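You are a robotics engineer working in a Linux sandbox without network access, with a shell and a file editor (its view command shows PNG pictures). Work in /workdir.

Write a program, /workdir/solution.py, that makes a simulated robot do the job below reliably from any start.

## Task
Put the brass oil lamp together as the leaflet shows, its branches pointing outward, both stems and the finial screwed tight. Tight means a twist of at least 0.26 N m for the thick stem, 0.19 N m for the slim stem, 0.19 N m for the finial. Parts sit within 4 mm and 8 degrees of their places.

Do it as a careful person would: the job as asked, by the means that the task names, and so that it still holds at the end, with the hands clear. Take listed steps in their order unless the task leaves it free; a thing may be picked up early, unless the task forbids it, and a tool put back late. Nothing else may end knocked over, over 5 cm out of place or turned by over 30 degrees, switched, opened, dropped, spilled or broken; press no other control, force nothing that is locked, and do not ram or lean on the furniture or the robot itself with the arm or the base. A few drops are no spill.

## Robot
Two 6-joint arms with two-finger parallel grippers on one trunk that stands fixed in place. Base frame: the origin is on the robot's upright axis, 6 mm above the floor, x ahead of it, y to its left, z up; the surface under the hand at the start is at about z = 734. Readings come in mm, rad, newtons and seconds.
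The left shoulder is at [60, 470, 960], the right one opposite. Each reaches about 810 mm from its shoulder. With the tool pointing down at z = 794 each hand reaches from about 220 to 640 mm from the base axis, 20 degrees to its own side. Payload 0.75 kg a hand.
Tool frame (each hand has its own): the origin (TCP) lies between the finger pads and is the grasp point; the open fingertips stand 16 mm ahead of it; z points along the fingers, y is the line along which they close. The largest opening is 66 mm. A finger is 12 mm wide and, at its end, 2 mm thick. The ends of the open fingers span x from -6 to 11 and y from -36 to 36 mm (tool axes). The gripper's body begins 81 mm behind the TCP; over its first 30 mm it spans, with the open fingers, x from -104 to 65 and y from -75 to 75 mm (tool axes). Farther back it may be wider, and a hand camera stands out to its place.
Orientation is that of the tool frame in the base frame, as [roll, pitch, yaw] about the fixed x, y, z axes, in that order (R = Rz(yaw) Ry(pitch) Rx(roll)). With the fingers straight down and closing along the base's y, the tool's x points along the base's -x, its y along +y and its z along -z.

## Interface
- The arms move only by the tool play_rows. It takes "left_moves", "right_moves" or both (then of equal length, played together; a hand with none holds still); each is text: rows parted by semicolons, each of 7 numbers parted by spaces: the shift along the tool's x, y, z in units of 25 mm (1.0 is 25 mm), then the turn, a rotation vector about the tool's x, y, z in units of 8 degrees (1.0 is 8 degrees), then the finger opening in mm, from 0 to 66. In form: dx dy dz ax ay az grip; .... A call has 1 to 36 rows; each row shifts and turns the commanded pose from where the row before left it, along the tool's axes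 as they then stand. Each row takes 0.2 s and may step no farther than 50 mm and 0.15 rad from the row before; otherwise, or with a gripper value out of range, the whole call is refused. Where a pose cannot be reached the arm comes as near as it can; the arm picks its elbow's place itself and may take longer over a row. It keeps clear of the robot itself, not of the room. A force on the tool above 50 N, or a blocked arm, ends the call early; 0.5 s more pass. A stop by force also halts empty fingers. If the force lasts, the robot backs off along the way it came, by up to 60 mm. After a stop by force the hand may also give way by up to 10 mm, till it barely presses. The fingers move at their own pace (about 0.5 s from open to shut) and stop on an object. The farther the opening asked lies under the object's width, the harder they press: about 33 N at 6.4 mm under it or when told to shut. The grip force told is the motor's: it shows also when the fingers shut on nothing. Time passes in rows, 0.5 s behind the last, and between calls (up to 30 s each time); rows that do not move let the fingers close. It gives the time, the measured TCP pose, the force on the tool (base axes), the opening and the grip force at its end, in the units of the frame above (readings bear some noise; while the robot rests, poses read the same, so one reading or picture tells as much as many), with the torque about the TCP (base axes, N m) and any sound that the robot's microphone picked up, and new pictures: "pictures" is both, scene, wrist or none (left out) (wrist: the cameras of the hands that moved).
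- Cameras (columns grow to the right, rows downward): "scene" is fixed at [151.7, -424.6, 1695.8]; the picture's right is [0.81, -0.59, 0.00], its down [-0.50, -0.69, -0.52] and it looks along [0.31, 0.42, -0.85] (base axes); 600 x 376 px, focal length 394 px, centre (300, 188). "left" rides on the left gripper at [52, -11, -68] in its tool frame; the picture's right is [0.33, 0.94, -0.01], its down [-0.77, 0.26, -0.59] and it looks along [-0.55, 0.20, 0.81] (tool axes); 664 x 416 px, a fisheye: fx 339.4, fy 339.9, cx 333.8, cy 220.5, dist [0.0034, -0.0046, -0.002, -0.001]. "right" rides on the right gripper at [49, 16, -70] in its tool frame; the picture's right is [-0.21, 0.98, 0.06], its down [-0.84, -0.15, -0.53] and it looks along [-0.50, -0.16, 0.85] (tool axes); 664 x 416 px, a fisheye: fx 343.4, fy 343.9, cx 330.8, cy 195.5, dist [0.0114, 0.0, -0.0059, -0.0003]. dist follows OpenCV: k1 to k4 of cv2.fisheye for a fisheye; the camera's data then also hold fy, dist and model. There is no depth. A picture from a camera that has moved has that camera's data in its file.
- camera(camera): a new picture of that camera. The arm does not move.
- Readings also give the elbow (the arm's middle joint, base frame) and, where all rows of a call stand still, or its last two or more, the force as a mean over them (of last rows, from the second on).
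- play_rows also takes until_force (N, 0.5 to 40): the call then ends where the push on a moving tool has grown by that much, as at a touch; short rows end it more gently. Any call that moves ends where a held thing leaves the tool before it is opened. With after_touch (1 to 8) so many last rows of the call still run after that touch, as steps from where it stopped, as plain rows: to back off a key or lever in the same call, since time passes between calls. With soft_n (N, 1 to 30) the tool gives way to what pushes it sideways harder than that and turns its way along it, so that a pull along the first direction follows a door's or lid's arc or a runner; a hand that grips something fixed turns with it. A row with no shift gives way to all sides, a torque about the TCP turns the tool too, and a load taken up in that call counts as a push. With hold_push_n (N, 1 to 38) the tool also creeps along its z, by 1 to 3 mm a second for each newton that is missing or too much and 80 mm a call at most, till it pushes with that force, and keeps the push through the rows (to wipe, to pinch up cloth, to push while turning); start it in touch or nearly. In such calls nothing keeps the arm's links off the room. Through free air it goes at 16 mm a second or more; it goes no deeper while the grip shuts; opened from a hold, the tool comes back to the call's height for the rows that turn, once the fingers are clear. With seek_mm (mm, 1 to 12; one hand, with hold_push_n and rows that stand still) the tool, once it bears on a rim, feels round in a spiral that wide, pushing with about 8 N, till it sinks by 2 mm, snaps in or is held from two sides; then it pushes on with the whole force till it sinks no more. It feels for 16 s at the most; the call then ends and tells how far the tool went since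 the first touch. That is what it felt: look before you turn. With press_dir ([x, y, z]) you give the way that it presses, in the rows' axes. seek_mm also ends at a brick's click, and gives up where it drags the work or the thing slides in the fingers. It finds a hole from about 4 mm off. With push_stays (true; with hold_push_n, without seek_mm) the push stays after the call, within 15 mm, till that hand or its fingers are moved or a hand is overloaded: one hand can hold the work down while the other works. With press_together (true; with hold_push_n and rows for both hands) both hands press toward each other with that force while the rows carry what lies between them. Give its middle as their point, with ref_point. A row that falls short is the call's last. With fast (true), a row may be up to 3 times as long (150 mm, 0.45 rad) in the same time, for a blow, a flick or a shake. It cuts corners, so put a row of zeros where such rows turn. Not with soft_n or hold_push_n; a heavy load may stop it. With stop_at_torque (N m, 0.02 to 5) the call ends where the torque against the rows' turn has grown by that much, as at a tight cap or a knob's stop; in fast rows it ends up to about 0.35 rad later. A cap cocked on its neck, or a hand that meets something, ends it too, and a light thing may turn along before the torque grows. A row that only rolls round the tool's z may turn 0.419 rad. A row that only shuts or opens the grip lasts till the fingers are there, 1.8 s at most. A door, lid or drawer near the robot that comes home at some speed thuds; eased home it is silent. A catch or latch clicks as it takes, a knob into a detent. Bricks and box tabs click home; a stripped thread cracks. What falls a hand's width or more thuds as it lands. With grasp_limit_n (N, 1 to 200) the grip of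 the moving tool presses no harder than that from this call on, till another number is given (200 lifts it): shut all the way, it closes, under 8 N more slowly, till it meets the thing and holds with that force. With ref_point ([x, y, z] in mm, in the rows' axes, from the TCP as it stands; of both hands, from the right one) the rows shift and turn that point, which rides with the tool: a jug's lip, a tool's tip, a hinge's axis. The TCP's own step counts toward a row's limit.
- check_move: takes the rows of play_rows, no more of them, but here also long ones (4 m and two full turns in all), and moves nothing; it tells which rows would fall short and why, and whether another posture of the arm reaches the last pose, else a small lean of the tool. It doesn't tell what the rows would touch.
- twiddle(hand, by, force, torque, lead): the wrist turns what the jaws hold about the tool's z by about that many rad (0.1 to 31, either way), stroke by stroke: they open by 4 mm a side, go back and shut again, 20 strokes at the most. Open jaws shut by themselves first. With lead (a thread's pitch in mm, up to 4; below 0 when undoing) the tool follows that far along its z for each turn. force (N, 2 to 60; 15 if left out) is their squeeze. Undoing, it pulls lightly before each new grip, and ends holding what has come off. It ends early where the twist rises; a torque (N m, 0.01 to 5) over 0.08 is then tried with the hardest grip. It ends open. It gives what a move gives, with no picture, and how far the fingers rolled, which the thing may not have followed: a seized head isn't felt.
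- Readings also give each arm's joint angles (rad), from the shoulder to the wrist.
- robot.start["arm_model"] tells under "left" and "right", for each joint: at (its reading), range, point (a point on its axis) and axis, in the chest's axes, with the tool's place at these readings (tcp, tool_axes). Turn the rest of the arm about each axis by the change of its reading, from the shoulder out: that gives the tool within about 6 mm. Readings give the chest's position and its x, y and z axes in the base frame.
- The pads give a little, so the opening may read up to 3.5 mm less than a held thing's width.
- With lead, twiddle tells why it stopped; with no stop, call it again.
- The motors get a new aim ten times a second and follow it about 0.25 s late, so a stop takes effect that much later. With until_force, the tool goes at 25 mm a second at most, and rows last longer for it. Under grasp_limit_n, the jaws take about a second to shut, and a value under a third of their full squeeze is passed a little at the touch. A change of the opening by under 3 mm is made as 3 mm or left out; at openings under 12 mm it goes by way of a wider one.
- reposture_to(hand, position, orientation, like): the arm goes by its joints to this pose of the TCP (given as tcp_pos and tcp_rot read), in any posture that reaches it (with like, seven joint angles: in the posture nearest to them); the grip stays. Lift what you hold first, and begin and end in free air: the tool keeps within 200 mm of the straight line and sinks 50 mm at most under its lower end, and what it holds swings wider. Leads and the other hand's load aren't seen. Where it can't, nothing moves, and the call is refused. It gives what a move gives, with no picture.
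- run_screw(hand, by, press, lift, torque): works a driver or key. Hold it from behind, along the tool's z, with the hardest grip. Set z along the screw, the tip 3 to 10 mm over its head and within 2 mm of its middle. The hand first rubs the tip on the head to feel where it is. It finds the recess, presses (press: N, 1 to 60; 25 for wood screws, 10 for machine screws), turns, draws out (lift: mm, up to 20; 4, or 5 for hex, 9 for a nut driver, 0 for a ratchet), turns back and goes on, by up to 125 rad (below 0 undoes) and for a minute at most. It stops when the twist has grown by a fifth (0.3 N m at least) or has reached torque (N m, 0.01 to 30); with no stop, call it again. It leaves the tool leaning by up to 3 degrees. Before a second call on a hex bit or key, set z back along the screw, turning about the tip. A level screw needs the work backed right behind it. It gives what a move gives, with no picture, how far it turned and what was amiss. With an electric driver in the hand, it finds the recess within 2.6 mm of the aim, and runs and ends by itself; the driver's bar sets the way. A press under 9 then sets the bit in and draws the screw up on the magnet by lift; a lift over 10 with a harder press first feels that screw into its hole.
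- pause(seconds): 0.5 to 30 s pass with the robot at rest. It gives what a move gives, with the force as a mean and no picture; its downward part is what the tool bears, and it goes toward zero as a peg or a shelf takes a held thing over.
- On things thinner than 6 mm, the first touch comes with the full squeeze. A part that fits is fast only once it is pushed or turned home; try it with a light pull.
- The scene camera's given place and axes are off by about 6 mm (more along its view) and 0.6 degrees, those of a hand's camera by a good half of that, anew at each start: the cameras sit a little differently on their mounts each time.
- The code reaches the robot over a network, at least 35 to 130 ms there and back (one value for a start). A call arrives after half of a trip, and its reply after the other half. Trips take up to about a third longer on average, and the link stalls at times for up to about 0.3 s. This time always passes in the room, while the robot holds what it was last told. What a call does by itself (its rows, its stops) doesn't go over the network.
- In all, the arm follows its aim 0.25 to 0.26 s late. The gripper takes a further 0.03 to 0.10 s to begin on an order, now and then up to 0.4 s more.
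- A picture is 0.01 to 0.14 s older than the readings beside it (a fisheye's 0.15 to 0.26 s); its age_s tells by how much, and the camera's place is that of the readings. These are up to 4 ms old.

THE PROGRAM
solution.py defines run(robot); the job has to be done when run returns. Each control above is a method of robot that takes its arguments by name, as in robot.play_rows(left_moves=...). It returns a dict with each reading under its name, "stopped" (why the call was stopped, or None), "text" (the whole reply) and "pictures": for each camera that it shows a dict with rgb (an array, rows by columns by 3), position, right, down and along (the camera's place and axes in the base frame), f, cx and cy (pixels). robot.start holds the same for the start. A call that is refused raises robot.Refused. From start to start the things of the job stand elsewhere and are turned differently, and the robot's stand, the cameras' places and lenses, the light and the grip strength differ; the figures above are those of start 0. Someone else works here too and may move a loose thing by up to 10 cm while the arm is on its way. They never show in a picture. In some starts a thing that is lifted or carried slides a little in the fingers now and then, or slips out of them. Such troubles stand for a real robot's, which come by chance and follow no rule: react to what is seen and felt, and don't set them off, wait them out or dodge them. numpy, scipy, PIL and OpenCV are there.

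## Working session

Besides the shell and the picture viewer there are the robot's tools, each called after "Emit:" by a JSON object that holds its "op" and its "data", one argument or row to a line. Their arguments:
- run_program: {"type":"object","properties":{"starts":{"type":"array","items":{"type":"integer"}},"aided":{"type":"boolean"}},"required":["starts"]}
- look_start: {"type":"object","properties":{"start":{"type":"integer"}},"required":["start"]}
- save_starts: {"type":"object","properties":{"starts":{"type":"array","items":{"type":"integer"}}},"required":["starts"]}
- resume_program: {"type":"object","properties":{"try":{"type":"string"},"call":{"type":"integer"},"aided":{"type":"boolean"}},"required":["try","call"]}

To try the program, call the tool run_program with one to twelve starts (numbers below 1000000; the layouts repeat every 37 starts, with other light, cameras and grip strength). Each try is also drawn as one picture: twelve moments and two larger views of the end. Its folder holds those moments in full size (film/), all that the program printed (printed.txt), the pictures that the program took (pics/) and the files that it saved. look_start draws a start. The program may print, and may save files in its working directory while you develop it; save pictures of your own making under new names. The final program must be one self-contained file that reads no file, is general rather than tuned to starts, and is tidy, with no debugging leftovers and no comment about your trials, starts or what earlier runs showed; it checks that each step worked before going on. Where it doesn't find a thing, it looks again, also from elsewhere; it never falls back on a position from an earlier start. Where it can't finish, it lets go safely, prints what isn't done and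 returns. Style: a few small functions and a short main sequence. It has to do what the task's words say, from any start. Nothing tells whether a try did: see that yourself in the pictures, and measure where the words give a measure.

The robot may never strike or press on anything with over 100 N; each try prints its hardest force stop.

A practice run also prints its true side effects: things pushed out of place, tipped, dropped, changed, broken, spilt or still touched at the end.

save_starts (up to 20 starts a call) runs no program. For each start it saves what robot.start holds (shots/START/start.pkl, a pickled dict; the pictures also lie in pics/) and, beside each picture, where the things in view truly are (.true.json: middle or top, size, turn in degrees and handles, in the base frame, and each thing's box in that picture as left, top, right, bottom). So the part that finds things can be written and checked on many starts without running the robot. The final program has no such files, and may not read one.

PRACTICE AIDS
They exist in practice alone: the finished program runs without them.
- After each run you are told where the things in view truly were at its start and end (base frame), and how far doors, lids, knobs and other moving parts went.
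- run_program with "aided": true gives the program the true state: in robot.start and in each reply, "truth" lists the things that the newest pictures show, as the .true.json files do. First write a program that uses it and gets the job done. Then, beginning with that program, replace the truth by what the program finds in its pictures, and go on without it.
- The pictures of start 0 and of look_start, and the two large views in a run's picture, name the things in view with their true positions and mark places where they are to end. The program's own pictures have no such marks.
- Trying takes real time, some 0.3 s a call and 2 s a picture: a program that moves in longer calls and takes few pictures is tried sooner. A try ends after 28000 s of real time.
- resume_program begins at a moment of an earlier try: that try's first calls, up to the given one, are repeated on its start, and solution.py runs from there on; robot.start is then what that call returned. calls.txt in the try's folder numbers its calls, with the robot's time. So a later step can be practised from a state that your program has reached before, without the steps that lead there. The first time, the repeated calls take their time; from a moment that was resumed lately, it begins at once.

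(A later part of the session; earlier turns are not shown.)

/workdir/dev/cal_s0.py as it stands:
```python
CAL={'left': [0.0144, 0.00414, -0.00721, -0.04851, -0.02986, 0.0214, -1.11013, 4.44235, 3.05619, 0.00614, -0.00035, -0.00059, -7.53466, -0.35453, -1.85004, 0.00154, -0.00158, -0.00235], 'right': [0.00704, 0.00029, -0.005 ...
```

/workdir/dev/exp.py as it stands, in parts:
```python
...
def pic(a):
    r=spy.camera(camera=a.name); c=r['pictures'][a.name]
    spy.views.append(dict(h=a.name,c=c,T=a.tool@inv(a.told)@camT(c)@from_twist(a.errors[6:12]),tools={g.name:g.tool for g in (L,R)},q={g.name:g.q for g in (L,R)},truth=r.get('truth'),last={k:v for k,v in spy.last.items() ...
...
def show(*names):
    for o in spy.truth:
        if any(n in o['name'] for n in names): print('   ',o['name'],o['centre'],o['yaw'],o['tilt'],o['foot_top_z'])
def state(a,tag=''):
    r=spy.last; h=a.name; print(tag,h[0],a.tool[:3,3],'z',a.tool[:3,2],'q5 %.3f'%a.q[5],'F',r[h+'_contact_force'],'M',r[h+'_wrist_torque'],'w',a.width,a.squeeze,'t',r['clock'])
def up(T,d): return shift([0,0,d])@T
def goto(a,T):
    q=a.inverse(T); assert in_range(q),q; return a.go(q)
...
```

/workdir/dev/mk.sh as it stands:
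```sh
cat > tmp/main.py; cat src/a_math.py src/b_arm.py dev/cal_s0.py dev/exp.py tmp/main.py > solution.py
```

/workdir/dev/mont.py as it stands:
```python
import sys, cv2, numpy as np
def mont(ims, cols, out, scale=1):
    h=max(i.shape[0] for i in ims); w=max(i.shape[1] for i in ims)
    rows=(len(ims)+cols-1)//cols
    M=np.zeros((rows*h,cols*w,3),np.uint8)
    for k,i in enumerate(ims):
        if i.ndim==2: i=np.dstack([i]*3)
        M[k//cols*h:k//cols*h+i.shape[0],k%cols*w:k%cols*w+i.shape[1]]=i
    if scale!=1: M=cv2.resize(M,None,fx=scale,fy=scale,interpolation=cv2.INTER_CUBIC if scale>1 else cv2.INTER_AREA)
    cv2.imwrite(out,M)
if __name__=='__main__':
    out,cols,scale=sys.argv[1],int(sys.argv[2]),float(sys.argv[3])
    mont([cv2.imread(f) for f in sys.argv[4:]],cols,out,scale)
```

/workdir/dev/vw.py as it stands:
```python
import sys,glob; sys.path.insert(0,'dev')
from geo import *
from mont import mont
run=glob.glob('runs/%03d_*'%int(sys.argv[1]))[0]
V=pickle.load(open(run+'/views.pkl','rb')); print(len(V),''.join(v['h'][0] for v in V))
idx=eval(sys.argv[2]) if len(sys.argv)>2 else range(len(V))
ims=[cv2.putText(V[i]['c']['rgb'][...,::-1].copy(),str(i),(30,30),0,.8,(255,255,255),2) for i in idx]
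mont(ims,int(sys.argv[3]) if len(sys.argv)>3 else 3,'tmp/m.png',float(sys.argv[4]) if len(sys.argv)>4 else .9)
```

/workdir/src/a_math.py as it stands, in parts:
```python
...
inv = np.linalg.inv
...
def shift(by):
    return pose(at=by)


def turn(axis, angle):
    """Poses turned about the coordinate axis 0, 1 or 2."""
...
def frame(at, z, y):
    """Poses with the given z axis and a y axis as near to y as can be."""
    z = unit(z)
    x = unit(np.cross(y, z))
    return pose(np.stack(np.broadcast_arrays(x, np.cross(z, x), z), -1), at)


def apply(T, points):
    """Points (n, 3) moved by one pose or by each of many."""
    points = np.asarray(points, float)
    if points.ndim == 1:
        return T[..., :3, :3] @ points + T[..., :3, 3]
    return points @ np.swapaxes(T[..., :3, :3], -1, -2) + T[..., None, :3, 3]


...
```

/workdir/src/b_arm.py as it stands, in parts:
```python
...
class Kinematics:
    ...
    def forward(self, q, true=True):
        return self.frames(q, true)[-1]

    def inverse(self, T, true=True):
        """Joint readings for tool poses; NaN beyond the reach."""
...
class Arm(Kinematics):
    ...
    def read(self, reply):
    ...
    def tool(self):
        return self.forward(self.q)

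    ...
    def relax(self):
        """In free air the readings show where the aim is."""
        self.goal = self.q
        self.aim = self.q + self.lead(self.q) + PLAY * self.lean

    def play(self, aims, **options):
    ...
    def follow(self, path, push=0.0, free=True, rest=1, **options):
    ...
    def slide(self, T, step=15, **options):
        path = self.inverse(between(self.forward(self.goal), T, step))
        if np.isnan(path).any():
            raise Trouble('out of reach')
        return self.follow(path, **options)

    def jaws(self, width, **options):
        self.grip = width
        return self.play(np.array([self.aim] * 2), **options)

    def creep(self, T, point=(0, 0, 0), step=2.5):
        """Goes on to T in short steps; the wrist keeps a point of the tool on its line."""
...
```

```bash
cd /workdir && head -c 1800 runs/012_start0/printed.txt; tail -2 runs/012_start0/calls.txt | cut -c1-200; python3 dev/vw.py 12 "range(3,12)" 3 .8
```

```text
  creep -1.8,1.9,12.4 -0.0,-1.1,10.7 0.3,0.5,4.1 -0.1,-0.0,-0.4
moved l [378.96  65.95 795.39] z [ 0.2  -0.19 -0.96] q5 0.156 F [7.6, -4.9, -2.6] M [0.01, 0.05, 0.01] w 7.6 34.2 t 18.5
    lamp foot [380.0, 65.0, 766.0] -56.0 0 [734.0, 798.0]
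  creep -0.5,0.3,14.4 0.4,0.2,9.8 -0.1,-0.3,6.4 -1.3,-0.6,2.8 -0.4,-0.1,-1.5
grip l [561.41 451.6  768.57] z [ 0.01 -0.   -1.  ] q5 0.016 F [1.2, -0.3, 5.0] M [0.2, 0.11, 0.01] w 27.7 32.6 t 36.5
    drip dish [561.0, 450.0, 854.0] 36.0 1 [844.0, 865.0]
 l [560.41 451.6  866.18] z [-0.01  0.   -1.  ] q5 0.013 F [1.5, 0.7, -6.5] M [-0.03, -0.04, 0.01] w 27.7 33.3 t 38.7
  creep 0.1,2.1,17.3 -0.7,-0.3,14.7 1.0,-0.7,13.8 1.0,-0.8,11.1 -0.4,0.3,8.0 -0.7,0.3,5.0 -0.9,0.6,4.5 -0.8,1.5,-1.9
 l [379.66  66.42 813.69] z [-0.   -0.02 -1.  ] q5 0.074 F [-2.9, 3.2, -0.6] M [0.05, 0.14, -0.05] w 27.7 33.0 t 50.2
down l [379.82  65.99 810.  ] z [-0.   -0.02 -1.  ] q5 0.073 F [-0.1, 2.0, 0.9] M [0.11, 0.14, -0.03] w 27.7 32.9 t 51.4
down l [379.9   65.48 804.77] z [-0.   -0.02 -1.  ] q5 0.073 F [-1.8, 2.3, 0.4] M [0.12, 0.1, -0.05] w 27.7 32.6 t 52.6
down l [380.06  65.35 800.79] z [-0.   -0.02 -1.  ] q5 0.072 F [-0.3, 1.3, -0.4] M [0.1, 0.1, -0.02] w 27.7 32.9 t 53.8
down l [380.02  65.32 795.7 ] z [-0.   -0.02 -1.  ] q5 0.072 F [-0.5, 1.2, 0.7] M [0.09, 0.12, 0.02] w 27.7 32.8 t 54.9
down l [380.01  65.62 792.49] z [-0.   -0.02 -1.  ] q5 0.073 F [0.1, 0.8, 2.2] M [0.18, 0.21, -0.01] w 27.7 33.1 t 56.3
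push l [379.81  65.82 792.38] z [-0.   -0.02 -1.  ] q5 0.066 F [5.1, -7.2, 2.0] M [0.16, -0.15, 0.03] w 27.7 33.0 t 57.5
    lamp foot [381.0, 64.0, 766.0] -56.0 0 [734.0, 798.0]
    drip dish [381.0, 63.0, 780.0] -9.0 1 [769.0, 790.0]
open l [378.13  67.42 791.06] z [-0.   -0.02 -1.  ] q5 0.063 F [4.9, -5.8, -0.5] M [0.05, 0.0, -0.04] w 44.6 0.0 95 116.9 s play_rows
96 116.9 s camera
12 llllllllllll
```

View /workdir/tmp/m.png

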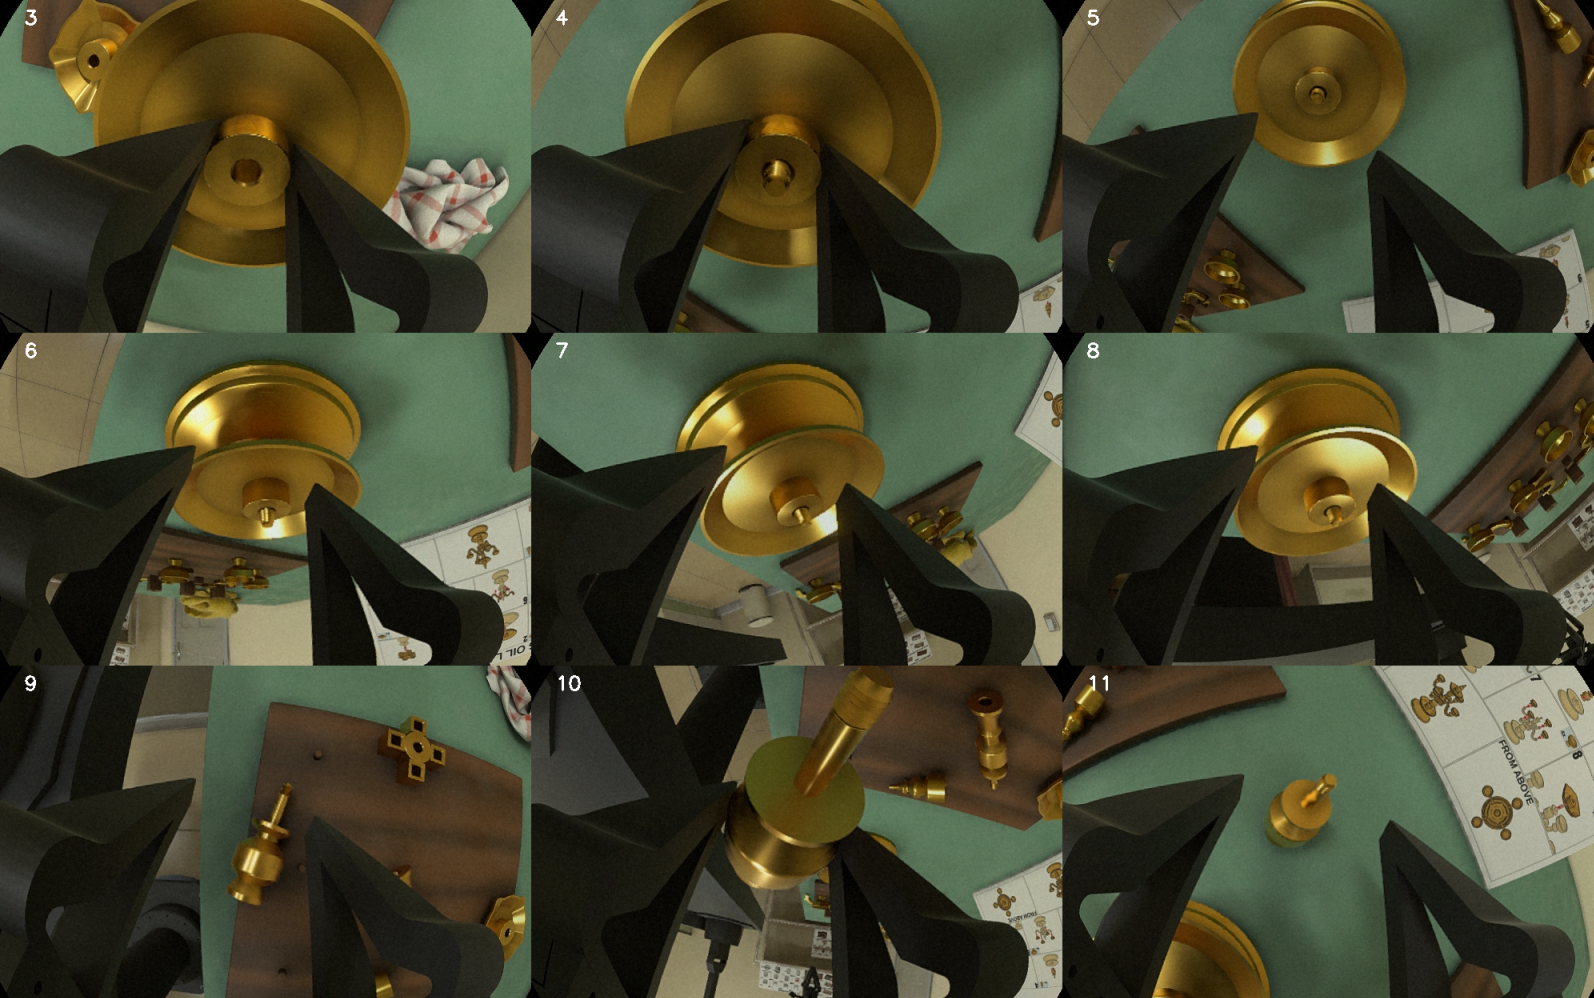

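```bash
cd /workdir && sh dev/mk.sh <<'E'
def main():
    L.slide(up(L.tool,80)); f=np.array([386.3,55.7,766])
    T=frame([521,117,734+40],-Z,[1,1,0]); q=L.inverse(T); print(q); T=T@turn(2,-2.6); print(L.inverse(T))
    L.grip=55; goto(L,up(T,120)); pic(L); show('thick','foot'); L.slide(up(T,18)); creep(L,T,step=4); L.jaws(0); state(L,'grip'); G=inv(L.tool)@shift([521,117,734]); G[1,3]=0
    L.load=3; L.slide(up(T,100)); pic(L); show('thick')
    P=shift([f[0],f[1],798])@inv(G); goto(L,up(P,40)); L.slide(up(P,14),8); creep(L,up(P,-1),G[:3,3],step=2); state(L)
    for i in range(3):
        L.slide(up(L.forward(L.goal),-3),2.5,free=False); state(L,'down'); print(apply(L.tool,G[:3,3]))
    pic(L); show('thick','foot')
    L.follow([L.q]*2,push=3,free=False); state(L,'push')
    for i in range(10):
        g=L.goal.copy(); L.follow([g+[0,0,0,0,0,-.125*k] for k in (1,2,3,4)],push=3,free=False); state(L,'turn')
    pic(L); show('thick','foot')
E
```

```text
(no output)
```

Emit:
{"op": "resume_program", "data": {
  "try": "012_start0",
  "call": 96,
  "aided": true
}}

```text
start 0: the program ran to its end; ended at 170 s after 42 calls; force stops 1, the hardest at 50 N; side effects: lamp low is still touched; picture: runs/013_start0/film.png
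truly, at the start (base frame, mm): lamp foot middle [482.0, 23.0, 766.0], turned -68.0 degrees; drip dish middle [561.0, 451.0, 757.0], turned 36.0 degrees; lamp hub middle [417.0, 498.0, 759.0], turned -95.0 degrees; spouted oil dish middle [569.0, 333.0, 757.0], turned -70.0 degrees; lamp branch middle [359.0, -287.0, 752.0], turned 5.0 degrees; oil cup middle [357.0, -231.0, 763.0], turned -176.0 degrees; lamp branch middle [484.0, -286.0, 753.0], turned -79.0 degrees; oil cup middle [448.0, -210.0, 763.0], turned 23.0 degrees; lamp branch middle [498.0, -422.0, 741.0], turned 178.0 degrees; oil cup middle [522.0, -144.0, 763.0], turned 25.0 degrees; lamp branch middle [584.0, -301.0, 753.0], turned 83.0 degrees; oil cup middle [587.0, -180.0, 763.0], turned -43.0 degrees; thick stem middle [298.0, 405.0, 765.0], turned 165.0 degrees; slim stem middle [439.0, 349.0, 760.0], turned 37.0 degrees; finial middle [397.0, 276.0, 758.0], turned -60.0 degrees; stem board middle [439.0, 381.0, 746.0], turned -92.0 degrees
truly, at the end (base frame, mm): lamp foot middle [382.0, 56.0, 767.0], turned -60.0 degrees; drip dish middle [382.0, 56.0, 780.0], turned -21.0 degrees; lamp hub middle [417.0, 498.0, 759.0], turned -95.0 degrees; spouted oil dish middle [569.0, 333.0, 757.0], turned -70.0 degrees; lamp branch middle [359.0, -287.0, 752.0], turned 5.0 degrees; oil cup middle [357.0, -231.0, 763.0], turned -176.0 degrees; lamp branch middle [484.0, -286.0, 753.0], turned -79.0 degrees; oil cup middle [448.0, -210.0, 763.0], turned 23.0 degrees; lamp branch middle [498.0, -422.0, 741.0], turned 178.0 degrees; oil cup middle [522.0, -144.0, 763.0], turned 25.0 degrees; lamp branch middle [584.0, -301.0, 753.0], turned 83.0 degrees; oil cup middle [587.0, -180.0, 763.0],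 turned -43.0 degrees; thick stem middle [382.0, 57.0, 839.0], turned -127.0 degrees; finial middle [397.0, 276.0, 758.0], turned -60.0 degrees; branch board middle [498.0, -249.0, 755.0], turned -85.0 degrees; stem board middle [439.0, 381.0, 746.0], turned -92.0 degrees
,6.6 -2.0,1.7,-0.2 -0.4,-0.9,-4.1
grip l [520.77 115.79 767.79] z [-0.   -0.01 -1.  ] q5 2.440 F [9.6, -7.4, 3.7] M [0.13, 0.2, 0.05] w 36.4 34.2 t 135.4
    thick stem [519.0, 119.0, 877.0] 160.0 1 [831.0, 923.0]
  creep 1.4,1.2,20.5 -0.8,-0.3,18.9 0.3,0.1,16.0 0.6,-0.3,14.6 -0.4,0.2,12.1 -0.6,0.4,8.6 -0.2,-0.1,7.9 0.1,-0.6,4.9 0.9,-0.0,3.3 0.1,-0.1,2.0 0.6,-0.1,0.2
 l [387.59  55.15 831.01] z [-0.01 -0.03 -1.  ] q5 2.685 F [0.3, 0.4, -0.3] M [0.07, 0.01, -0.04] w 36.4 33.1 t 149.7
down l [387.08  55.34 830.11] z [-0.01 -0.03 -1.  ] q5 2.685 F [-0.8, 0.7, 2.7] M [0.22, 0.11, 0.02] w 36.4 33.1 t 150.8
[386.38  55.78 796.31]
down l [386.67  54.77 827.67] z [-0.   -0.03 -1.  ] q5 2.687 F [-0.4, -0.5, 2.9] M [0.22, -0.29, -0.04] w 36.4 32.9 t 152.0
[386.14  55.33 793.87]
down l [386.77  54.78 827.67] z [-0.   -0.03 -1.  ] q5 2.687 F [-0.9, 1.6, 9.0] M [0.39, 0.01, -0.01] w 36.4 32.4 t 153.2
[386.24  55.33 793.87]
    lamp foot [387.0, 55.0, 766.0] -57.0 0 [734.0, 798.0]
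    thick stem [387.0, 55.0, 840.0] 161.0 0 [794.0, 885.0]
push l [386.77  54.89 827.64] z [-0.01 -0.03 -1.  ] q5 2.685 F [1.8, -1.8, -0.3] M [-0.15, -0.51, 0.02] w 36.4 32.8 t 154.4
turn l [385.87  55.31 827.73] z [-0.01 -0.03 -1.  ] q5 2.190 F [3.8, -4.0, 0.4] M [0.16, 0.79, 0.07] w 36.4 33.2 t 156.0
turn l [384.88  55.89 827.04] z [-0.01 -0.02 -1.  ] q5 1.693 F [0.6, -0.5, -2.2] M [0.12, 0.48, 0.11] w 36.4 32.9 t 157.5
turn l [384.11  56.77 826.85] z [-0.01 -0.02 -1.  ] q5 1.192 F [-0.4, -0.2, 1.3] M [0.37, 0.2, 0.11] w 36.4 33.5 t 159.1
turn l [384.03  57.67 826.86] z [-0.01 -0.02 -1.  ] q5 0.694 F [5.4, -6.0, 2.6] M [0.88, 0.15, 0.1] w 36.4 33.2 t 160.7
turn l [384.34  58.28 826.84] z [-0.01 -0.01 -1.  ] q5 0.194 F [1.8, -1.9, -0.4] M [0.33, 0.25, 0.08] w 36.4 33.2 t 162.2
turn l [384.75  59.21 826.63] z [-0.01 -0.02 -1.  ] q5 -0.309 F [1.1, 0.1, -4.2] M [0.19, 0.48, 0.05] w 36.4 33.7 t 163.8
turn l [385.54  58.92 826.92] z [-0.01 -0.02 -1.  ] q5 -0.805 F [2.9, -1.2, -2.4] M [0.32, 1.0, 0.1] w 36.4 33.2 t 165.4
turn l [385.75  59.02 826.93] z [-0.01 -0.02 -1.  ] q5 -1.306 F [0.5, 0.2, -3.7] M [0.59, 0.74, 0.11] w 36.4 33.1 t 166.9
turn l [384.94  58.48 826.76] z [-0.01 -0.02 -1.  ] q5 -1.806 F [-1.3, 2.5, -4.1] M [0.7, 0.51, 0.08] w 36.4 32.6 t 168.5
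turn l [382.74  57.88 826.63] z [-0.01 -0.01 -1.  ] q5 -2.310 F [-4.4, 4.6, -4.3] M [0.76, -0.19, 0.07] w 36.4 33.0 t 170.1
    lamp foot [382.0, 56.0, 767.0] -60.0 0 [734.0, 799.0]
    thick stem [382.0, 57.0, 839.0] -127.0 0 [793.0, 885.0]
```

```bash
cd /workdir && tail -1 runs/013_start0/calls.txt; sh dev/mk.sh <<'E'
def main():
    for i in range(4):
        r=L.read(spy.twiddle(hand='left',by=8,lead=1.25,torque=0.35)); state(L,'tw'); pic(L); show('thick','foot','drip')
    print([k for k in r])
E
```

```text
138 170.1 s camera
```

Emit:
{"op": "resume_program", "data": {
  "try": "013_start0",
  "call": 138,
  "aided": true
}}

```text
start 0: the program ran to its end; ended at 337 s after 8 calls; force stops 0; side effects: lamp low is still touched; picture: runs/014_start0/film.png
truly, at the start (base frame, mm): lamp foot middle [482.0, 23.0, 766.0], turned -68.0 degrees; drip dish middle [561.0, 451.0, 757.0], turned 36.0 degrees; lamp hub middle [417.0, 498.0, 759.0], turned -95.0 degrees; spouted oil dish middle [569.0, 333.0, 757.0], turned -70.0 degrees; lamp branch middle [359.0, -287.0, 752.0], turned 5.0 degrees; oil cup middle [357.0, -231.0, 763.0], turned -176.0 degrees; lamp branch middle [484.0, -286.0, 753.0], turned -79.0 degrees; oil cup middle [448.0, -210.0, 763.0], turned 23.0 degrees; lamp branch middle [498.0, -422.0, 741.0], turned 178.0 degrees; oil cup middle [522.0, -144.0, 763.0], turned 25.0 degrees; lamp branch middle [584.0, -301.0, 753.0], turned 83.0 degrees; oil cup middle [587.0, -180.0, 763.0], turned -43.0 degrees; thick stem middle [298.0, 405.0, 765.0], turned 165.0 degrees; slim stem middle [439.0, 349.0, 760.0], turned 37.0 degrees; finial middle [397.0, 276.0, 758.0], turned -60.0 degrees; stem board middle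 [439.0, 381.0, 746.0], turned -92.0 degrees
truly, at the end (base frame, mm): lamp foot middle [381.0, 54.0, 766.0], turned -60.0 degrees; drip dish middle [381.0, 54.0, 780.0], turned -21.0 degrees; lamp hub middle [417.0, 498.0, 759.0], turned -95.0 degrees; spouted oil dish middle [569.0, 333.0, 757.0], turned -70.0 degrees; lamp branch middle [359.0, -287.0, 752.0], turned 5.0 degrees; oil cup middle [357.0, -231.0, 763.0], turned -176.0 degrees; lamp branch middle [484.0, -286.0, 753.0], turned -79.0 degrees; oil cup middle [448.0, -210.0, 763.0], turned 23.0 degrees; lamp branch middle [498.0, -422.0, 741.0], turned 178.0 degrees; oil cup middle [522.0, -144.0, 763.0], turned 25.0 degrees; lamp branch middle [584.0, -301.0, 753.0], turned 83.0 degrees; oil cup middle [587.0, -180.0, 763.0], turned -43.0 degrees; thick stem middle [381.0, 54.0, 838.0], turned 176.0 degrees; branch board middle [498.0, -249.0, 755.0], turned -85.0 degrees; stem board middle [439.0, 381.0, 746.0], turned -92.0 degrees; yellow t-shirt middle [724.0, -536.0, 762.0], its own corners (two of the hem, then the upper outer ends) [[659.0, -524.0, 736.0], [695.0, -608.0, 736.0], [728.0, -632.0, 736.0], [673.0, -458.0, 736.0]], the middle of its top edge [824.0, -548.0, 736.0], 20% lying open
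  >> twiddle stops so far: 1, the hardest at 50 N | fingers rolled: 1.082 | strokes: 3
tw l [381.56  55.53 804.47] z [ 0.02 -0.01 -1.  ] q5 -3.053 F [-1.8, 3.5, 3.8] M [-0.02, 0.09, 0.1] w 65.9 0.0 t 238.3
    lamp foot [381.0, 55.0, 766.0] -60.0 0 [734.0, 798.0]
    drip dish [381.0, 55.0, 780.0] -21.0 0 [770.0, 789.0]
    thick stem [381.0, 55.0, 838.0] 177.0 0 [793.0, 884.0]
STOP the force on the tool changed by as much as was asked; the commanded pose is now the measured one
  >> twiddle stops so far: 1, the hardest at 50 N | stopped: the force on the tool changed by as much as was asked; the commanded pose is now the measured one | fingers rolled: 0.017 | strokes: 1
tw l [381.5   51.38 807.68] z [ 0.02  0.01 -1.  ] q5 -3.052 F [1.0, -3.2, 2.8] M [-0.08, -0.16, 0.0] w 65.5 0.1 t 277.0
    lamp foot [382.0, 55.0, 766.0] -60.0 0 [734.0, 798.0]
    drip dish [381.0, 55.0, 780.0] -21.0 0 [770.0, 789.0]
    thick stem [382.0, 55.0, 838.0] 177.0 0 [793.0, 884.0]
STOP the force on the tool changed by as much as was asked; the commanded pose is now the measured one
  >> twiddle stops so far: 1, the hardest at 50 N | stopped: the force on the tool changed by as much as was asked; the commanded pose is now the measured one | fingers rolled: 0.0 | strokes: 0
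tw l [383.28  49.1  809.37] z [ 0.02  0.02 -1.  ] q5 -3.058 F [2.5, -2.9, 2.8] M [-0.1, -0.16, 0.01] w 65.9 0.0 t 309.2
    lamp foot [381.0, 54.0, 766.0] -60.0 0 [734.0, 798.0]
    drip dish [381.0, 54.0, 780.0] -21.0 0 [770.0, 789.0]
    thick stem [381.0, 54.0, 838.0] 177.0 0 [793.0, 884.0]
STOP the arm has no room for the strokes
  >> twiddle stops so far: 1, the hardest at 50 N | fingers rolled: 0.052 | strokes: 3 | stopped: the arm has no room for the strokes
tw l [385.39  49.78 809.62] z [ 0.04  0.02 -1.  ] q5 -3.059 F [2.8, -1.2, 0.5] M [-0.02, 0.1, 0.08] w 33.8 13.4 t 337.1
    lamp foot [381.0, 54.0, 766.0] -60.0 0 [734.0, 798.0]
    drip dish [381.0, 54.0, 780.0] -21.0 0 [770.0, 789.0]
    thick stem [381.0, 54.0, 838.0] 176.0 0 [793.0, 884.0]
['stopped', 'text', 'clock', 'left_tcp_pos', 'left_tcp_rot', 'left_contact_force', 'left_wrist_torque', 'left_gripper_width', 'left_gripper_force', 'left_joint angles', 'left_elbow', 'right_tcp_pos', 'right_tcp_rot', 'right_contact_force', 'right_wrist_torque', 'right_gripper_width', 'right_gripper_force', 'right_joint angles', 'right_elbow', 'chest position', 'chest axes', 'stops so far', 'fingers rolled', 'strokes', 'truth', 'pictures']
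```

```bash
cd /workdir && head -c 1500 runs/014_start0/printed.txt; tail -8 runs/014_start0/calls.txt
```

```text
  >> twiddle stops so far: 1, the hardest at 50 N | fingers rolled: 1.082 | strokes: 3
tw l [381.56  55.53 804.47] z [ 0.02 -0.01 -1.  ] q5 -3.053 F [-1.8, 3.5, 3.8] M [-0.02, 0.09, 0.1] w 65.9 0.0 t 238.3
    lamp foot [381.0, 55.0, 766.0] -60.0 0 [734.0, 798.0]
    drip dish [381.0, 55.0, 780.0] -21.0 0 [770.0, 789.0]
    thick stem [381.0, 55.0, 838.0] 177.0 0 [793.0, 884.0]
STOP the force on the tool changed by as much as was asked; the commanded pose is now the measured one
  >> twiddle stops so far: 1, the hardest at 50 N | stopped: the force on the tool changed by as much as was asked; the commanded pose is now the measured one | fingers rolled: 0.017 | strokes: 1
tw l [381.5   51.38 807.68] z [ 0.02  0.01 -1.  ] q5 -3.052 F [1.0, -3.2, 2.8] M [-0.08, -0.16, 0.0] w 65.5 0.1 t 277.0
    lamp foot [382.0, 55.0, 766.0] -60.0 0 [734.0, 798.0]
    drip dish [381.0, 55.0, 780.0] -21.0 0 [770.0, 789.0]
    thick stem [382.0, 55.0, 838.0] 177.0 0 [793.0, 884.0]
STOP the force on the tool changed by as much as was asked; the commanded pose is now the measured one
  >> twiddle stops so far: 1, the hardest at 50 N | stopped: the force on the tool changed by as much as was asked; the commanded pose is now the measured one | fingers rolled: 0.0 | strokes: 0
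tw l [383.28  49.1  809.37] z [ 0.02  0.02 -1.  ] q5 -3.058 F [2.5, -2.9, 2.8] M [-0.1, -0.16, 0.01] w 65.9 0.0 t 309.2
    lamp foot [381.0, 54.0, 766.0] -60.0 0 [734.0, 798.0]
    drip dish [381.0, 54.0, 780.0] -21.0 0 [770.0,139 238.3 s twiddle
140 238.4 s camera
141 277.0 s twiddle
142 277.0 s camera
143 309.2 s twiddle
144 309.2 s camera
145 337.1 s twiddle
146 337.2 s camera
```

```bash
cd /workdir
sh dev/mk.sh <<'E'
def roll(a,by,step=.4,rest=0,**k):
    n=int(np.ceil(abs(by)/step)); d=np.zeros(6); d[5]=by*a.signs[5]/n
    return a.play(np.array([a.aim+d*min(i+1,n) for i in range(n+rest)]),**k)
def main():
    for s in range(5):
        L.jaws(46); roll(L,L.signs[5]*(-2.7*L.signs[5]-L.q[5])); L.jaws(0); q0=L.aim[5]-L.q[5]; out=[]
        for i in range(9):
            roll(L,.6,.2); out.append('%d/%.2f'%(1000*(L.aim[5]-L.q[5]-q0),L.torque@L.tool[:3,2]))
        print(' '.join(out)); state(L); pic(L); show('thick','foot')
E
```

```text
(no output)
```

Emit:
{"op": "resume_program", "data": {
  "try": "013_start0",
  "call": 138,
  "aided": true
}}

```text
start 0: the program ran to its end; ended at 253 s after 65 calls; force stops 0; side effects: lamp low is still touched; picture: runs/015_start0/film.png
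truly, at the start (base frame, mm): lamp foot middle [482.0, 23.0, 766.0], turned -68.0 degrees; drip dish middle [561.0, 451.0, 757.0], turned 36.0 degrees; lamp hub middle [417.0, 498.0, 759.0], turned -95.0 degrees; spouted oil dish middle [569.0, 333.0, 757.0], turned -70.0 degrees; lamp branch middle [359.0, -287.0, 752.0], turned 5.0 degrees; oil cup middle [357.0, -231.0, 763.0], turned -176.0 degrees; lamp branch middle [484.0, -286.0, 753.0], turned -79.0 degrees; oil cup middle [448.0, -210.0, 763.0], turned 23.0 degrees; lamp branch middle [498.0, -422.0, 741.0], turned 178.0 degrees; oil cup middle [522.0, -144.0, 763.0], turned 25.0 degrees; lamp branch middle [584.0, -301.0, 753.0], turned 83.0 degrees; oil cup middle [587.0, -180.0, 763.0], turned -43.0 degrees; thick stem middle [298.0, 405.0, 765.0], turned 165.0 degrees; slim stem middle [439.0, 349.0, 760.0], turned 37.0 degrees; finial middle [397.0, 276.0, 758.0], turned -60.0 degrees; stem board middle [439.0, 381.0, 746.0], turned -92.0 degrees
truly, at the end (base frame, mm): lamp foot middle [377.0, 55.0, 766.0], turned 111.0 degrees; drip dish middle [377.0, 54.0, 780.0], turned 150.0 degrees; lamp hub middle [417.0, 498.0, 759.0], turned -95.0 degrees; spouted oil dish middle [569.0, 333.0, 757.0], turned -70.0 degrees; lamp branch middle [359.0, -287.0, 752.0], turned 5.0 degrees; oil cup middle [357.0, -231.0, 763.0], turned -176.0 degrees; lamp branch middle [484.0, -286.0, 753.0], turned -79.0 degrees; oil cup middle [448.0, -210.0, 763.0], turned 23.0 degrees; lamp branch middle [498.0, -422.0, 741.0], turned 178.0 degrees; oil cup middle [522.0, -144.0, 763.0], turned 25.0 degrees; lamp branch middle [584.0, -301.0, 753.0], turned 83.0 degrees; oil cup middle [587.0, -180.0, 763.0],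 turned -43.0 degrees; thick stem middle [377.0, 55.0, 835.0], turned -1.0 degrees; finial middle [397.0, 276.0, 758.0], turned -60.0 degrees; branch board middle [498.0, -249.0, 755.0], turned -85.0 degrees; stem board middle [439.0, 381.0, 746.0], turned -92.0 degrees
-21/-0.11 -19/-0.14 -15/-0.12 -15/-0.13 -13/-0.08 -18/-0.11 -9/-0.13 -14/-0.11 -16/-0.10
 l [381.69  55.82 826.16] z [-0.01 -0.01 -1.  ] q5 -2.690 F [-3.1, 1.7, 0.4] M [0.79, -0.09, 0.1] w 36.4 32.7 t 186.2
    lamp foot [380.0, 56.0, 767.0] -62.0 0 [734.0, 799.0]
    thick stem [380.0, 56.0, 838.0] -75.0 0 [792.0, 884.0]
-8/-0.15 -10/-0.15 -6/-0.14 -9/-0.11 -7/-0.08 -5/-0.11 -10/-0.13 -5/-0.06 -8/-0.11
 l [382.    56.16 826.74] z [-0.01 -0.02 -1.  ] q5 -2.686 F [0.9, -3.5, -0.1] M [0.95, 0.03, 0.1] w 36.4 32.9 t 202.5
    lamp foot [380.0, 56.0, 766.0] -63.0 0 [734.0, 798.0]
    thick stem [380.0, 56.0, 837.0] 102.0 0 [791.0, 882.0]
-20/-0.06 -16/-0.14 -16/-0.14 -20/-0.15 -18/-0.07 -20/-0.11 -16/-0.13 -17/-0.10 -14/-0.07
 l [381.79  55.43 826.25] z [-0.01 -0.02 -1.  ] q5 -2.698 F [0.2, -1.9, 0.1] M [0.69, -0.25, 0.07] w 36.4 33.2 t 219.0
    lamp foot [379.0, 55.0, 767.0] -64.0 0 [734.0, 799.0]
    thick stem [379.0, 56.0, 836.0] 154.0 0 [790.0, 882.0]
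-12/-0.15 -11/-0.14 -17/-0.14 -10/-0.14 -13/-0.08 -5/0.04 -14/-0.14 -14/-0.15 -17/-0.06
 l [382.29  55.44 826.95] z [-0.01 -0.02 -1.  ] q5 -2.694 F [0.3, -1.4, -0.6] M [0.75, 0.05, 0.05] w 36.4 32.6 t 236.5
    lamp foot [381.0, 55.0, 766.0] -65.0 0 [734.0, 798.0]
    thick stem [381.0, 55.0, 835.0] -54.0 0 [789.0, 881.0]
-19/-0.14 -16/-0.15 -14/-0.10 -24/-0.43 -26/-0.36 -24/-0.41 -25/-0.45 -26/-0.45 -21/-0.39
 l [379.28  54.45 826.9 ] z [-0.01 -0.01 -1.  ] q5 -2.692 F [1.3, -4.1, 1.1] M [1.02, 0.04, 0.38] w 36.4 32.4 t 252.9
    lamp foot [377.0, 55.0, 766.0] 111.0 0 [734.0, 798.0]
    thick stem [377.0, 55.0, 835.0] -1.0 0 [789.0, 880.0]
```

```bash
cd /workdir
cat >> dev/exp.py <<'E'
def roll(a,by,step=.4,rest=0,**k):
    n=int(np.ceil(abs(by)/step)); d=np.zeros(6); d[5]=by*a.signs[5]/n
    return a.play(np.array([a.aim+d*min(i+1,n) for i in range(n+rest)]),**k)
E
sh dev/mk.sh <<'E'
def main():
    L.jaws(46); roll(L,L.signs[5]*(-2.7*L.signs[5]-L.q[5])); out=[]
    for i in range(3): roll(L,.1,.1,rest=4); out.append('%.2f'%(L.torque@L.tool[:3,2]))
    print('open',out)
    L.relax(); L.jaws(0)
    for p in (0,5,10,20,30):
        L.follow([L.q]*2,push=p,free=False); out=[]
        for i in range(3):
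            roll(L,.3,.1,rest=4); out.append('%.2f'%(L.torque@L.tool[:3,2]))
        print(p,' '.join(out)); state(L); pic(L); show('thick','foot')
E
```

```text
(no output)
```

Emit:
{"op": "resume_program", "data": {
  "try": "015_start0",
  "call": 203,
  "aided": true
}}

```text
start 0: the program ran to its end; ended at 299 s after 31 calls; force stops 0; side effects: lamp low is still touched; picture: runs/016_start0/film.png
truly, at the start (base frame, mm): lamp foot middle [482.0, 23.0, 766.0], turned -68.0 degrees; drip dish middle [561.0, 451.0, 757.0], turned 36.0 degrees; lamp hub middle [417.0, 498.0, 759.0], turned -95.0 degrees; spouted oil dish middle [569.0, 333.0, 757.0], turned -70.0 degrees; lamp branch middle [359.0, -287.0, 752.0], turned 5.0 degrees; oil cup middle [357.0, -231.0, 763.0], turned -176.0 degrees; lamp branch middle [484.0, -286.0, 753.0], turned -79.0 degrees; oil cup middle [448.0, -210.0, 763.0], turned 23.0 degrees; lamp branch middle [498.0, -422.0, 741.0], turned 178.0 degrees; oil cup middle [522.0, -144.0, 763.0], turned 25.0 degrees; lamp branch middle [584.0, -301.0, 753.0], turned 83.0 degrees; oil cup middle [587.0, -180.0, 763.0], turned -43.0 degrees; thick stem middle [298.0, 405.0, 765.0], turned 165.0 degrees; slim stem middle [439.0, 349.0, 760.0], turned 37.0 degrees; finial middle [397.0, 276.0, 758.0], turned -60.0 degrees; stem board middle [439.0, 381.0, 746.0], turned -92.0 degrees
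truly, at the end (base frame, mm): lamp foot middle [423.0, 54.0, 766.0], turned 106.0 degrees; drip dish middle [423.0, 53.0, 780.0], turned 145.0 degrees; spouted oil dish middle [569.0, 333.0, 757.0], turned -70.0 degrees; lamp branch middle [359.0, -287.0, 752.0], turned 5.0 degrees; oil cup middle [357.0, -231.0, 763.0], turned -176.0 degrees; lamp branch middle [484.0, -286.0, 753.0], turned -79.0 degrees; oil cup middle [448.0, -210.0, 763.0], turned 23.0 degrees; lamp branch middle [498.0, -422.0, 741.0], turned 178.0 degrees; oil cup middle [522.0, -144.0, 763.0], turned 25.0 degrees; lamp branch middle [584.0, -301.0, 753.0], turned 83.0 degrees; oil cup middle [587.0, -180.0, 763.0], turned -43.0 degrees; thick stem middle [423.0, 54.0, 835.0], turned -7.0 degrees; finial middle [397.0, 276.0, 758.0], turned -60.0 degrees; branch board middle [498.0, -249.0, 755.0], turned -85.0 degrees; stem board middle [439.0, 381.0, 746.0], turned -92.0 degrees; oil lamp leaflet middle [824.0, 135.0, 867.0], turned -96.0 degrees
open ['-0.10', '-0.08', '-0.05']
0 -0.10 -0.08 -0.04
 l [382.56  54.12 828.28] z [-0.   -0.02 -1.  ] q5 1.511 F [3.9, -4.9, -0.3] M [0.15, 0.04, 0.04] w 0.0 17.0 t 270.3
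    lamp foot [414.0, 90.0, 766.0] 121.0 0 [734.0, 798.0]
    thick stem [414.0, 90.0, 835.0] 9.0 0 [789.0, 880.0]
5 -0.06 -0.08 -0.06
 l [380.07  58.96 824.9 ] z [-0.01 -0.   -1.  ] q5 0.614 F [-4.6, 5.7, -0.4] M [-0.06, -0.11, 0.06] w 0.0 17.5 t 277.4
    lamp foot [414.0, 90.0, 766.0] 121.0 0 [734.0, 798.0]
    thick stem [414.0, 90.0, 835.0] 9.0 0 [789.0, 880.0]
10 -0.08 -0.10 -0.12
 l [376.4   65.03 817.66] z [-0.03  0.02 -1.  ] q5 -0.285 F [-1.0, 1.0, 1.3] M [0.0, 0.09, 0.12] w 0.0 17.3 t 284.6
    lamp foot [414.0, 90.0, 766.0] 121.0 0 [734.0, 798.0]
    thick stem [414.0, 90.0, 835.0] 9.0 0 [789.0, 880.0]
20 -0.50 -0.52 -0.48
 l [381.25  78.34 807.89] z [-0.03  0.05 -1.  ] q5 -1.176 F [-0.6, 5.2, 16.7] M [-0.75, -0.93, 0.46] w 0.0 17.3 t 291.7
    lamp foot [426.0, 62.0, 766.0] 110.0 0 [734.0, 798.0]
    thick stem [426.0, 62.0, 835.0] -2.0 0 [789.0, 880.0]
30 -0.49 -0.48 -0.41
 l [402.1   95.62 808.39] z [-0.02  0.04 -1.  ] q5 -2.064 F [1.1, 6.8, 28.7] M [-1.45, -0.57, 0.42] w 0.0 17.3 t 298.9
    lamp foot [423.0, 54.0, 766.0] 106.0 0 [734.0, 798.0]
    thick stem [423.0, 54.0, 835.0] -7.0 0 [789.0, 880.0]
```

View /workdir/runs/016_start0/film.png

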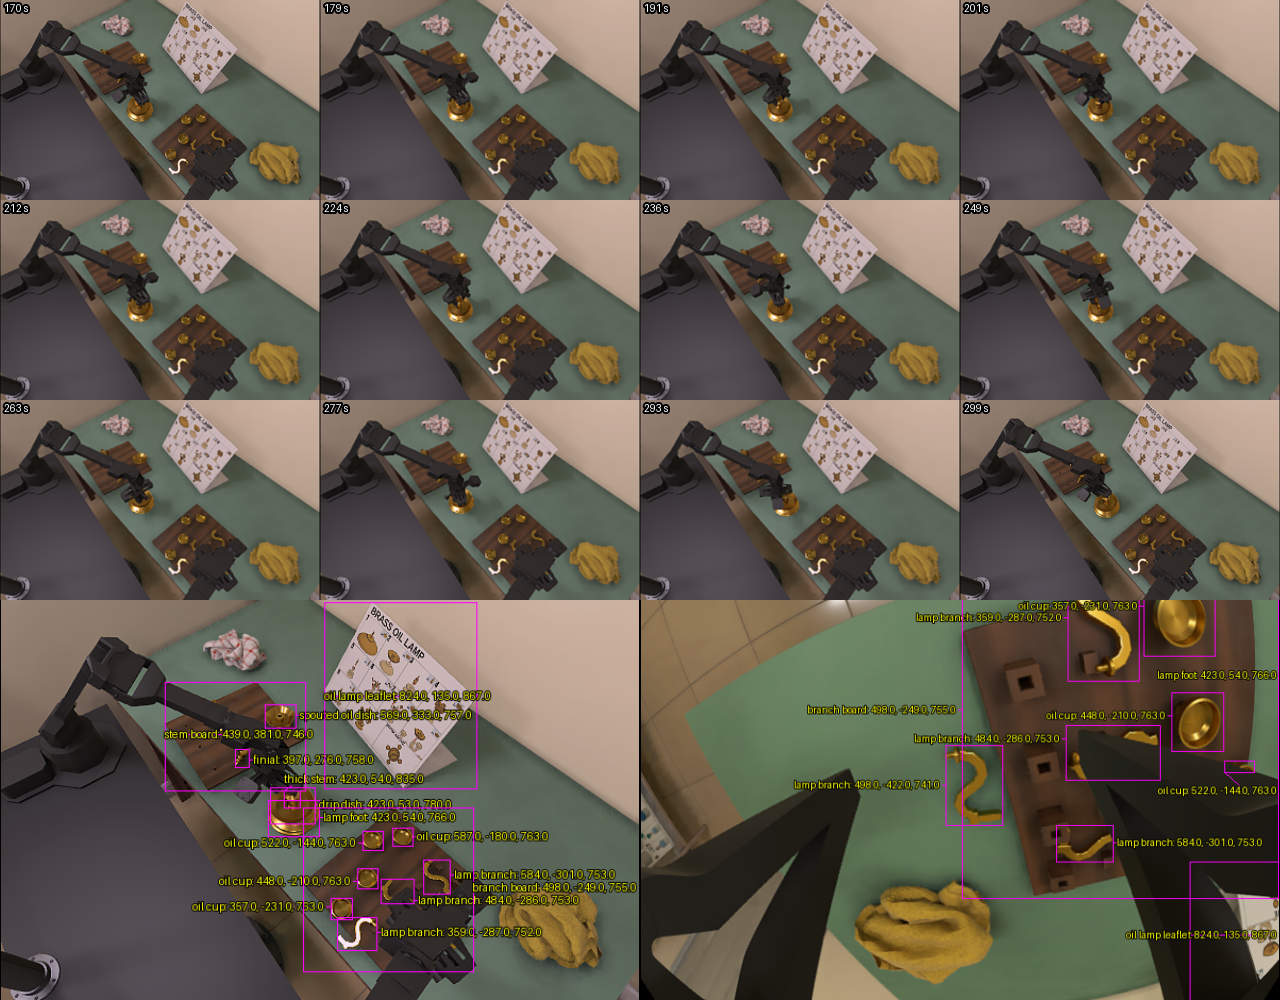

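```bash
cd /workdir && sed -n 198,214p runs/016_start0/calls.txt; grep foot runs/008_start0/printed.txt | head -3; ls runs/016_start0/film
```

```text
198 248.2 s play_rows
199 249.3 s play_rows
200 250.6 s play_rows
201 251.8 s play_rows
202 252.9 s play_rows
203 253.0 s camera
204 254.0 s play_rows
205 257.4 s play_rows
206 258.9 s play_rows
207 260.5 s play_rows
208 262.1 s play_rows
209 263.2 s play_rows
210 264.4 s play_rows
211 266.4 s play_rows
212 268.3 s play_rows
213 270.3 s play_rows
214 270.4 s camera
    lamp foot [499.0, -29.0, 766.0] -68.0 0
    P=pose(rz(-.8),[f[0],f[1],802])@inv(G); b.go(L,sh(P,[0,0,40])); b.line(L,P,step=8); b.fine(L,P); b.pic(L); b.pic(R); b.show('drip','foot')
00_170s.png
01_179s.png
02_191s.png
03_201s.png
04_212s.png
05_224s.png
06_236s.png
07_249s.png
08_263s.png
09_277s.png
10_293s.png
11_299s.png
```

```bash
cd /workdir && sh dev/mk.sh <<'E'
def main():
    L.jaws(46); state(L); pic(L); show('foot'); roll(L,L.signs[5]*(-2.7*L.signs[5]-L.q[5])); out=[]; state(L); pic(L); show('foot')
    for i in range(3): roll(L,.1,.1,rest=4); out.append('%.2f'%(L.torque@L.tool[:3,2])); pic(L); show('foot')
    print('open',out)
    L.relax(); L.jaws(0)
    if L.width<20: return
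    for p in (0,5,10,20,30):
        L.follow([L.q]*2,push=p,free=False); out=[]
        for i in range(3):
            roll(L,.3,.1,rest=4); out.append('%.2f'%(L.torque@L.tool[:3,2]))
        print(p,' '.join(out)); state(L); pic(L); show('thick','foot')
E
```

```text
(no output)
```

Emit:
{"op": "resume_program", "data": {
  "try": "015_start0",
  "call": 203,
  "aided": true
}}

```text
start 0: the program ran to its end; ended at 264 s after 11 calls; force stops 0; side effects: the hand isn't clear of lamp low; picture: runs/017_start0/film.png
truly, at the start (base frame, mm): lamp foot middle [482.0, 23.0, 766.0], turned -68.0 degrees; drip dish middle [561.0, 451.0, 757.0], turned 36.0 degrees; lamp hub middle [417.0, 498.0, 759.0], turned -95.0 degrees; spouted oil dish middle [569.0, 333.0, 757.0], turned -70.0 degrees; lamp branch middle [359.0, -287.0, 752.0], turned 5.0 degrees; oil cup middle [357.0, -231.0, 763.0], turned -176.0 degrees; lamp branch middle [484.0, -286.0, 753.0], turned -79.0 degrees; oil cup middle [448.0, -210.0, 763.0], turned 23.0 degrees; lamp branch middle [498.0, -422.0, 741.0], turned 178.0 degrees; oil cup middle [522.0, -144.0, 763.0], turned 25.0 degrees; lamp branch middle [584.0, -301.0, 753.0], turned 83.0 degrees; oil cup middle [587.0, -180.0, 763.0], turned -43.0 degrees; thick stem middle [298.0, 405.0, 765.0], turned 165.0 degrees; slim stem middle [439.0, 349.0, 760.0], turned 37.0 degrees; finial middle [397.0, 276.0, 758.0], turned -60.0 degrees; stem board middle [439.0, 381.0, 746.0], turned -92.0 degrees
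truly, at the end (base frame, mm): lamp foot middle [418.0, 90.0, 766.0], turned 124.0 degrees; drip dish middle [418.0, 89.0, 780.0], turned 163.0 degrees; lamp hub middle [417.0, 498.0, 759.0], turned -95.0 degrees; spouted oil dish middle [569.0, 333.0, 757.0], turned -70.0 degrees; lamp branch middle [359.0, -287.0, 752.0], turned 5.0 degrees; oil cup middle [357.0, -231.0, 763.0], turned -176.0 degrees; lamp branch middle [484.0, -286.0, 753.0], turned -79.0 degrees; oil cup middle [448.0, -210.0, 763.0], turned 23.0 degrees; lamp branch middle [498.0, -422.0, 741.0], turned 178.0 degrees; oil cup middle [522.0, -144.0, 763.0], turned 25.0 degrees; lamp branch middle [584.0, -301.0, 753.0], turned 83.0 degrees; oil cup middle [587.0, -180.0, 763.0], turned -43.0 degrees; thick stem middle [418.0, 90.0, 835.0], turned 12.0 degrees; slim stem middle [439.0, 349.0, 761.0], turned 37.0 degrees; finial middle [397.0, 276.0, 758.0], turned -60.0 degrees; branch board middle [498.0, -249.0, 755.0], turned -85.0 degrees
 l [380.58  54.84 826.73] z [-0.01 -0.02 -1.  ] q5 -2.702 F [-3.4, 2.6, -0.9] M [0.03, 0.12, 0.11] w 46.4 0.0 t 254.0
    lamp foot [377.0, 55.0, 766.0] 111.0 0 [734.0, 798.0]
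 l [381.18  50.16 829.73] z [ 0.   -0.03 -1.  ] q5 2.674 F [2.4, -3.8, 0.6] M [0.38, 0.0, -0.34] w 46.4 0.2 t 257.5
    lamp foot [418.0, 90.0, 766.0] 124.0 0 [734.0, 798.0]
    lamp foot [418.0, 90.0, 766.0] 124.0 0 [734.0, 798.0]
    lamp foot [418.0, 90.0, 766.0] 124.0 0 [734.0, 798.0]
    lamp foot [418.0, 90.0, 766.0] 124.0 0 [734.0, 798.0]
open ['-0.06', '-0.03', '-0.07']
```

```bash
cd /workdir && sed -e 's/L.jaws(46)/L.jaws(66)/' -e 's/; pic(L); show(.foot.)$//' tmp/main.py > tmp/main2.py && sh dev/mk.sh < tmp/main2.py
```

```text
(no output)
```

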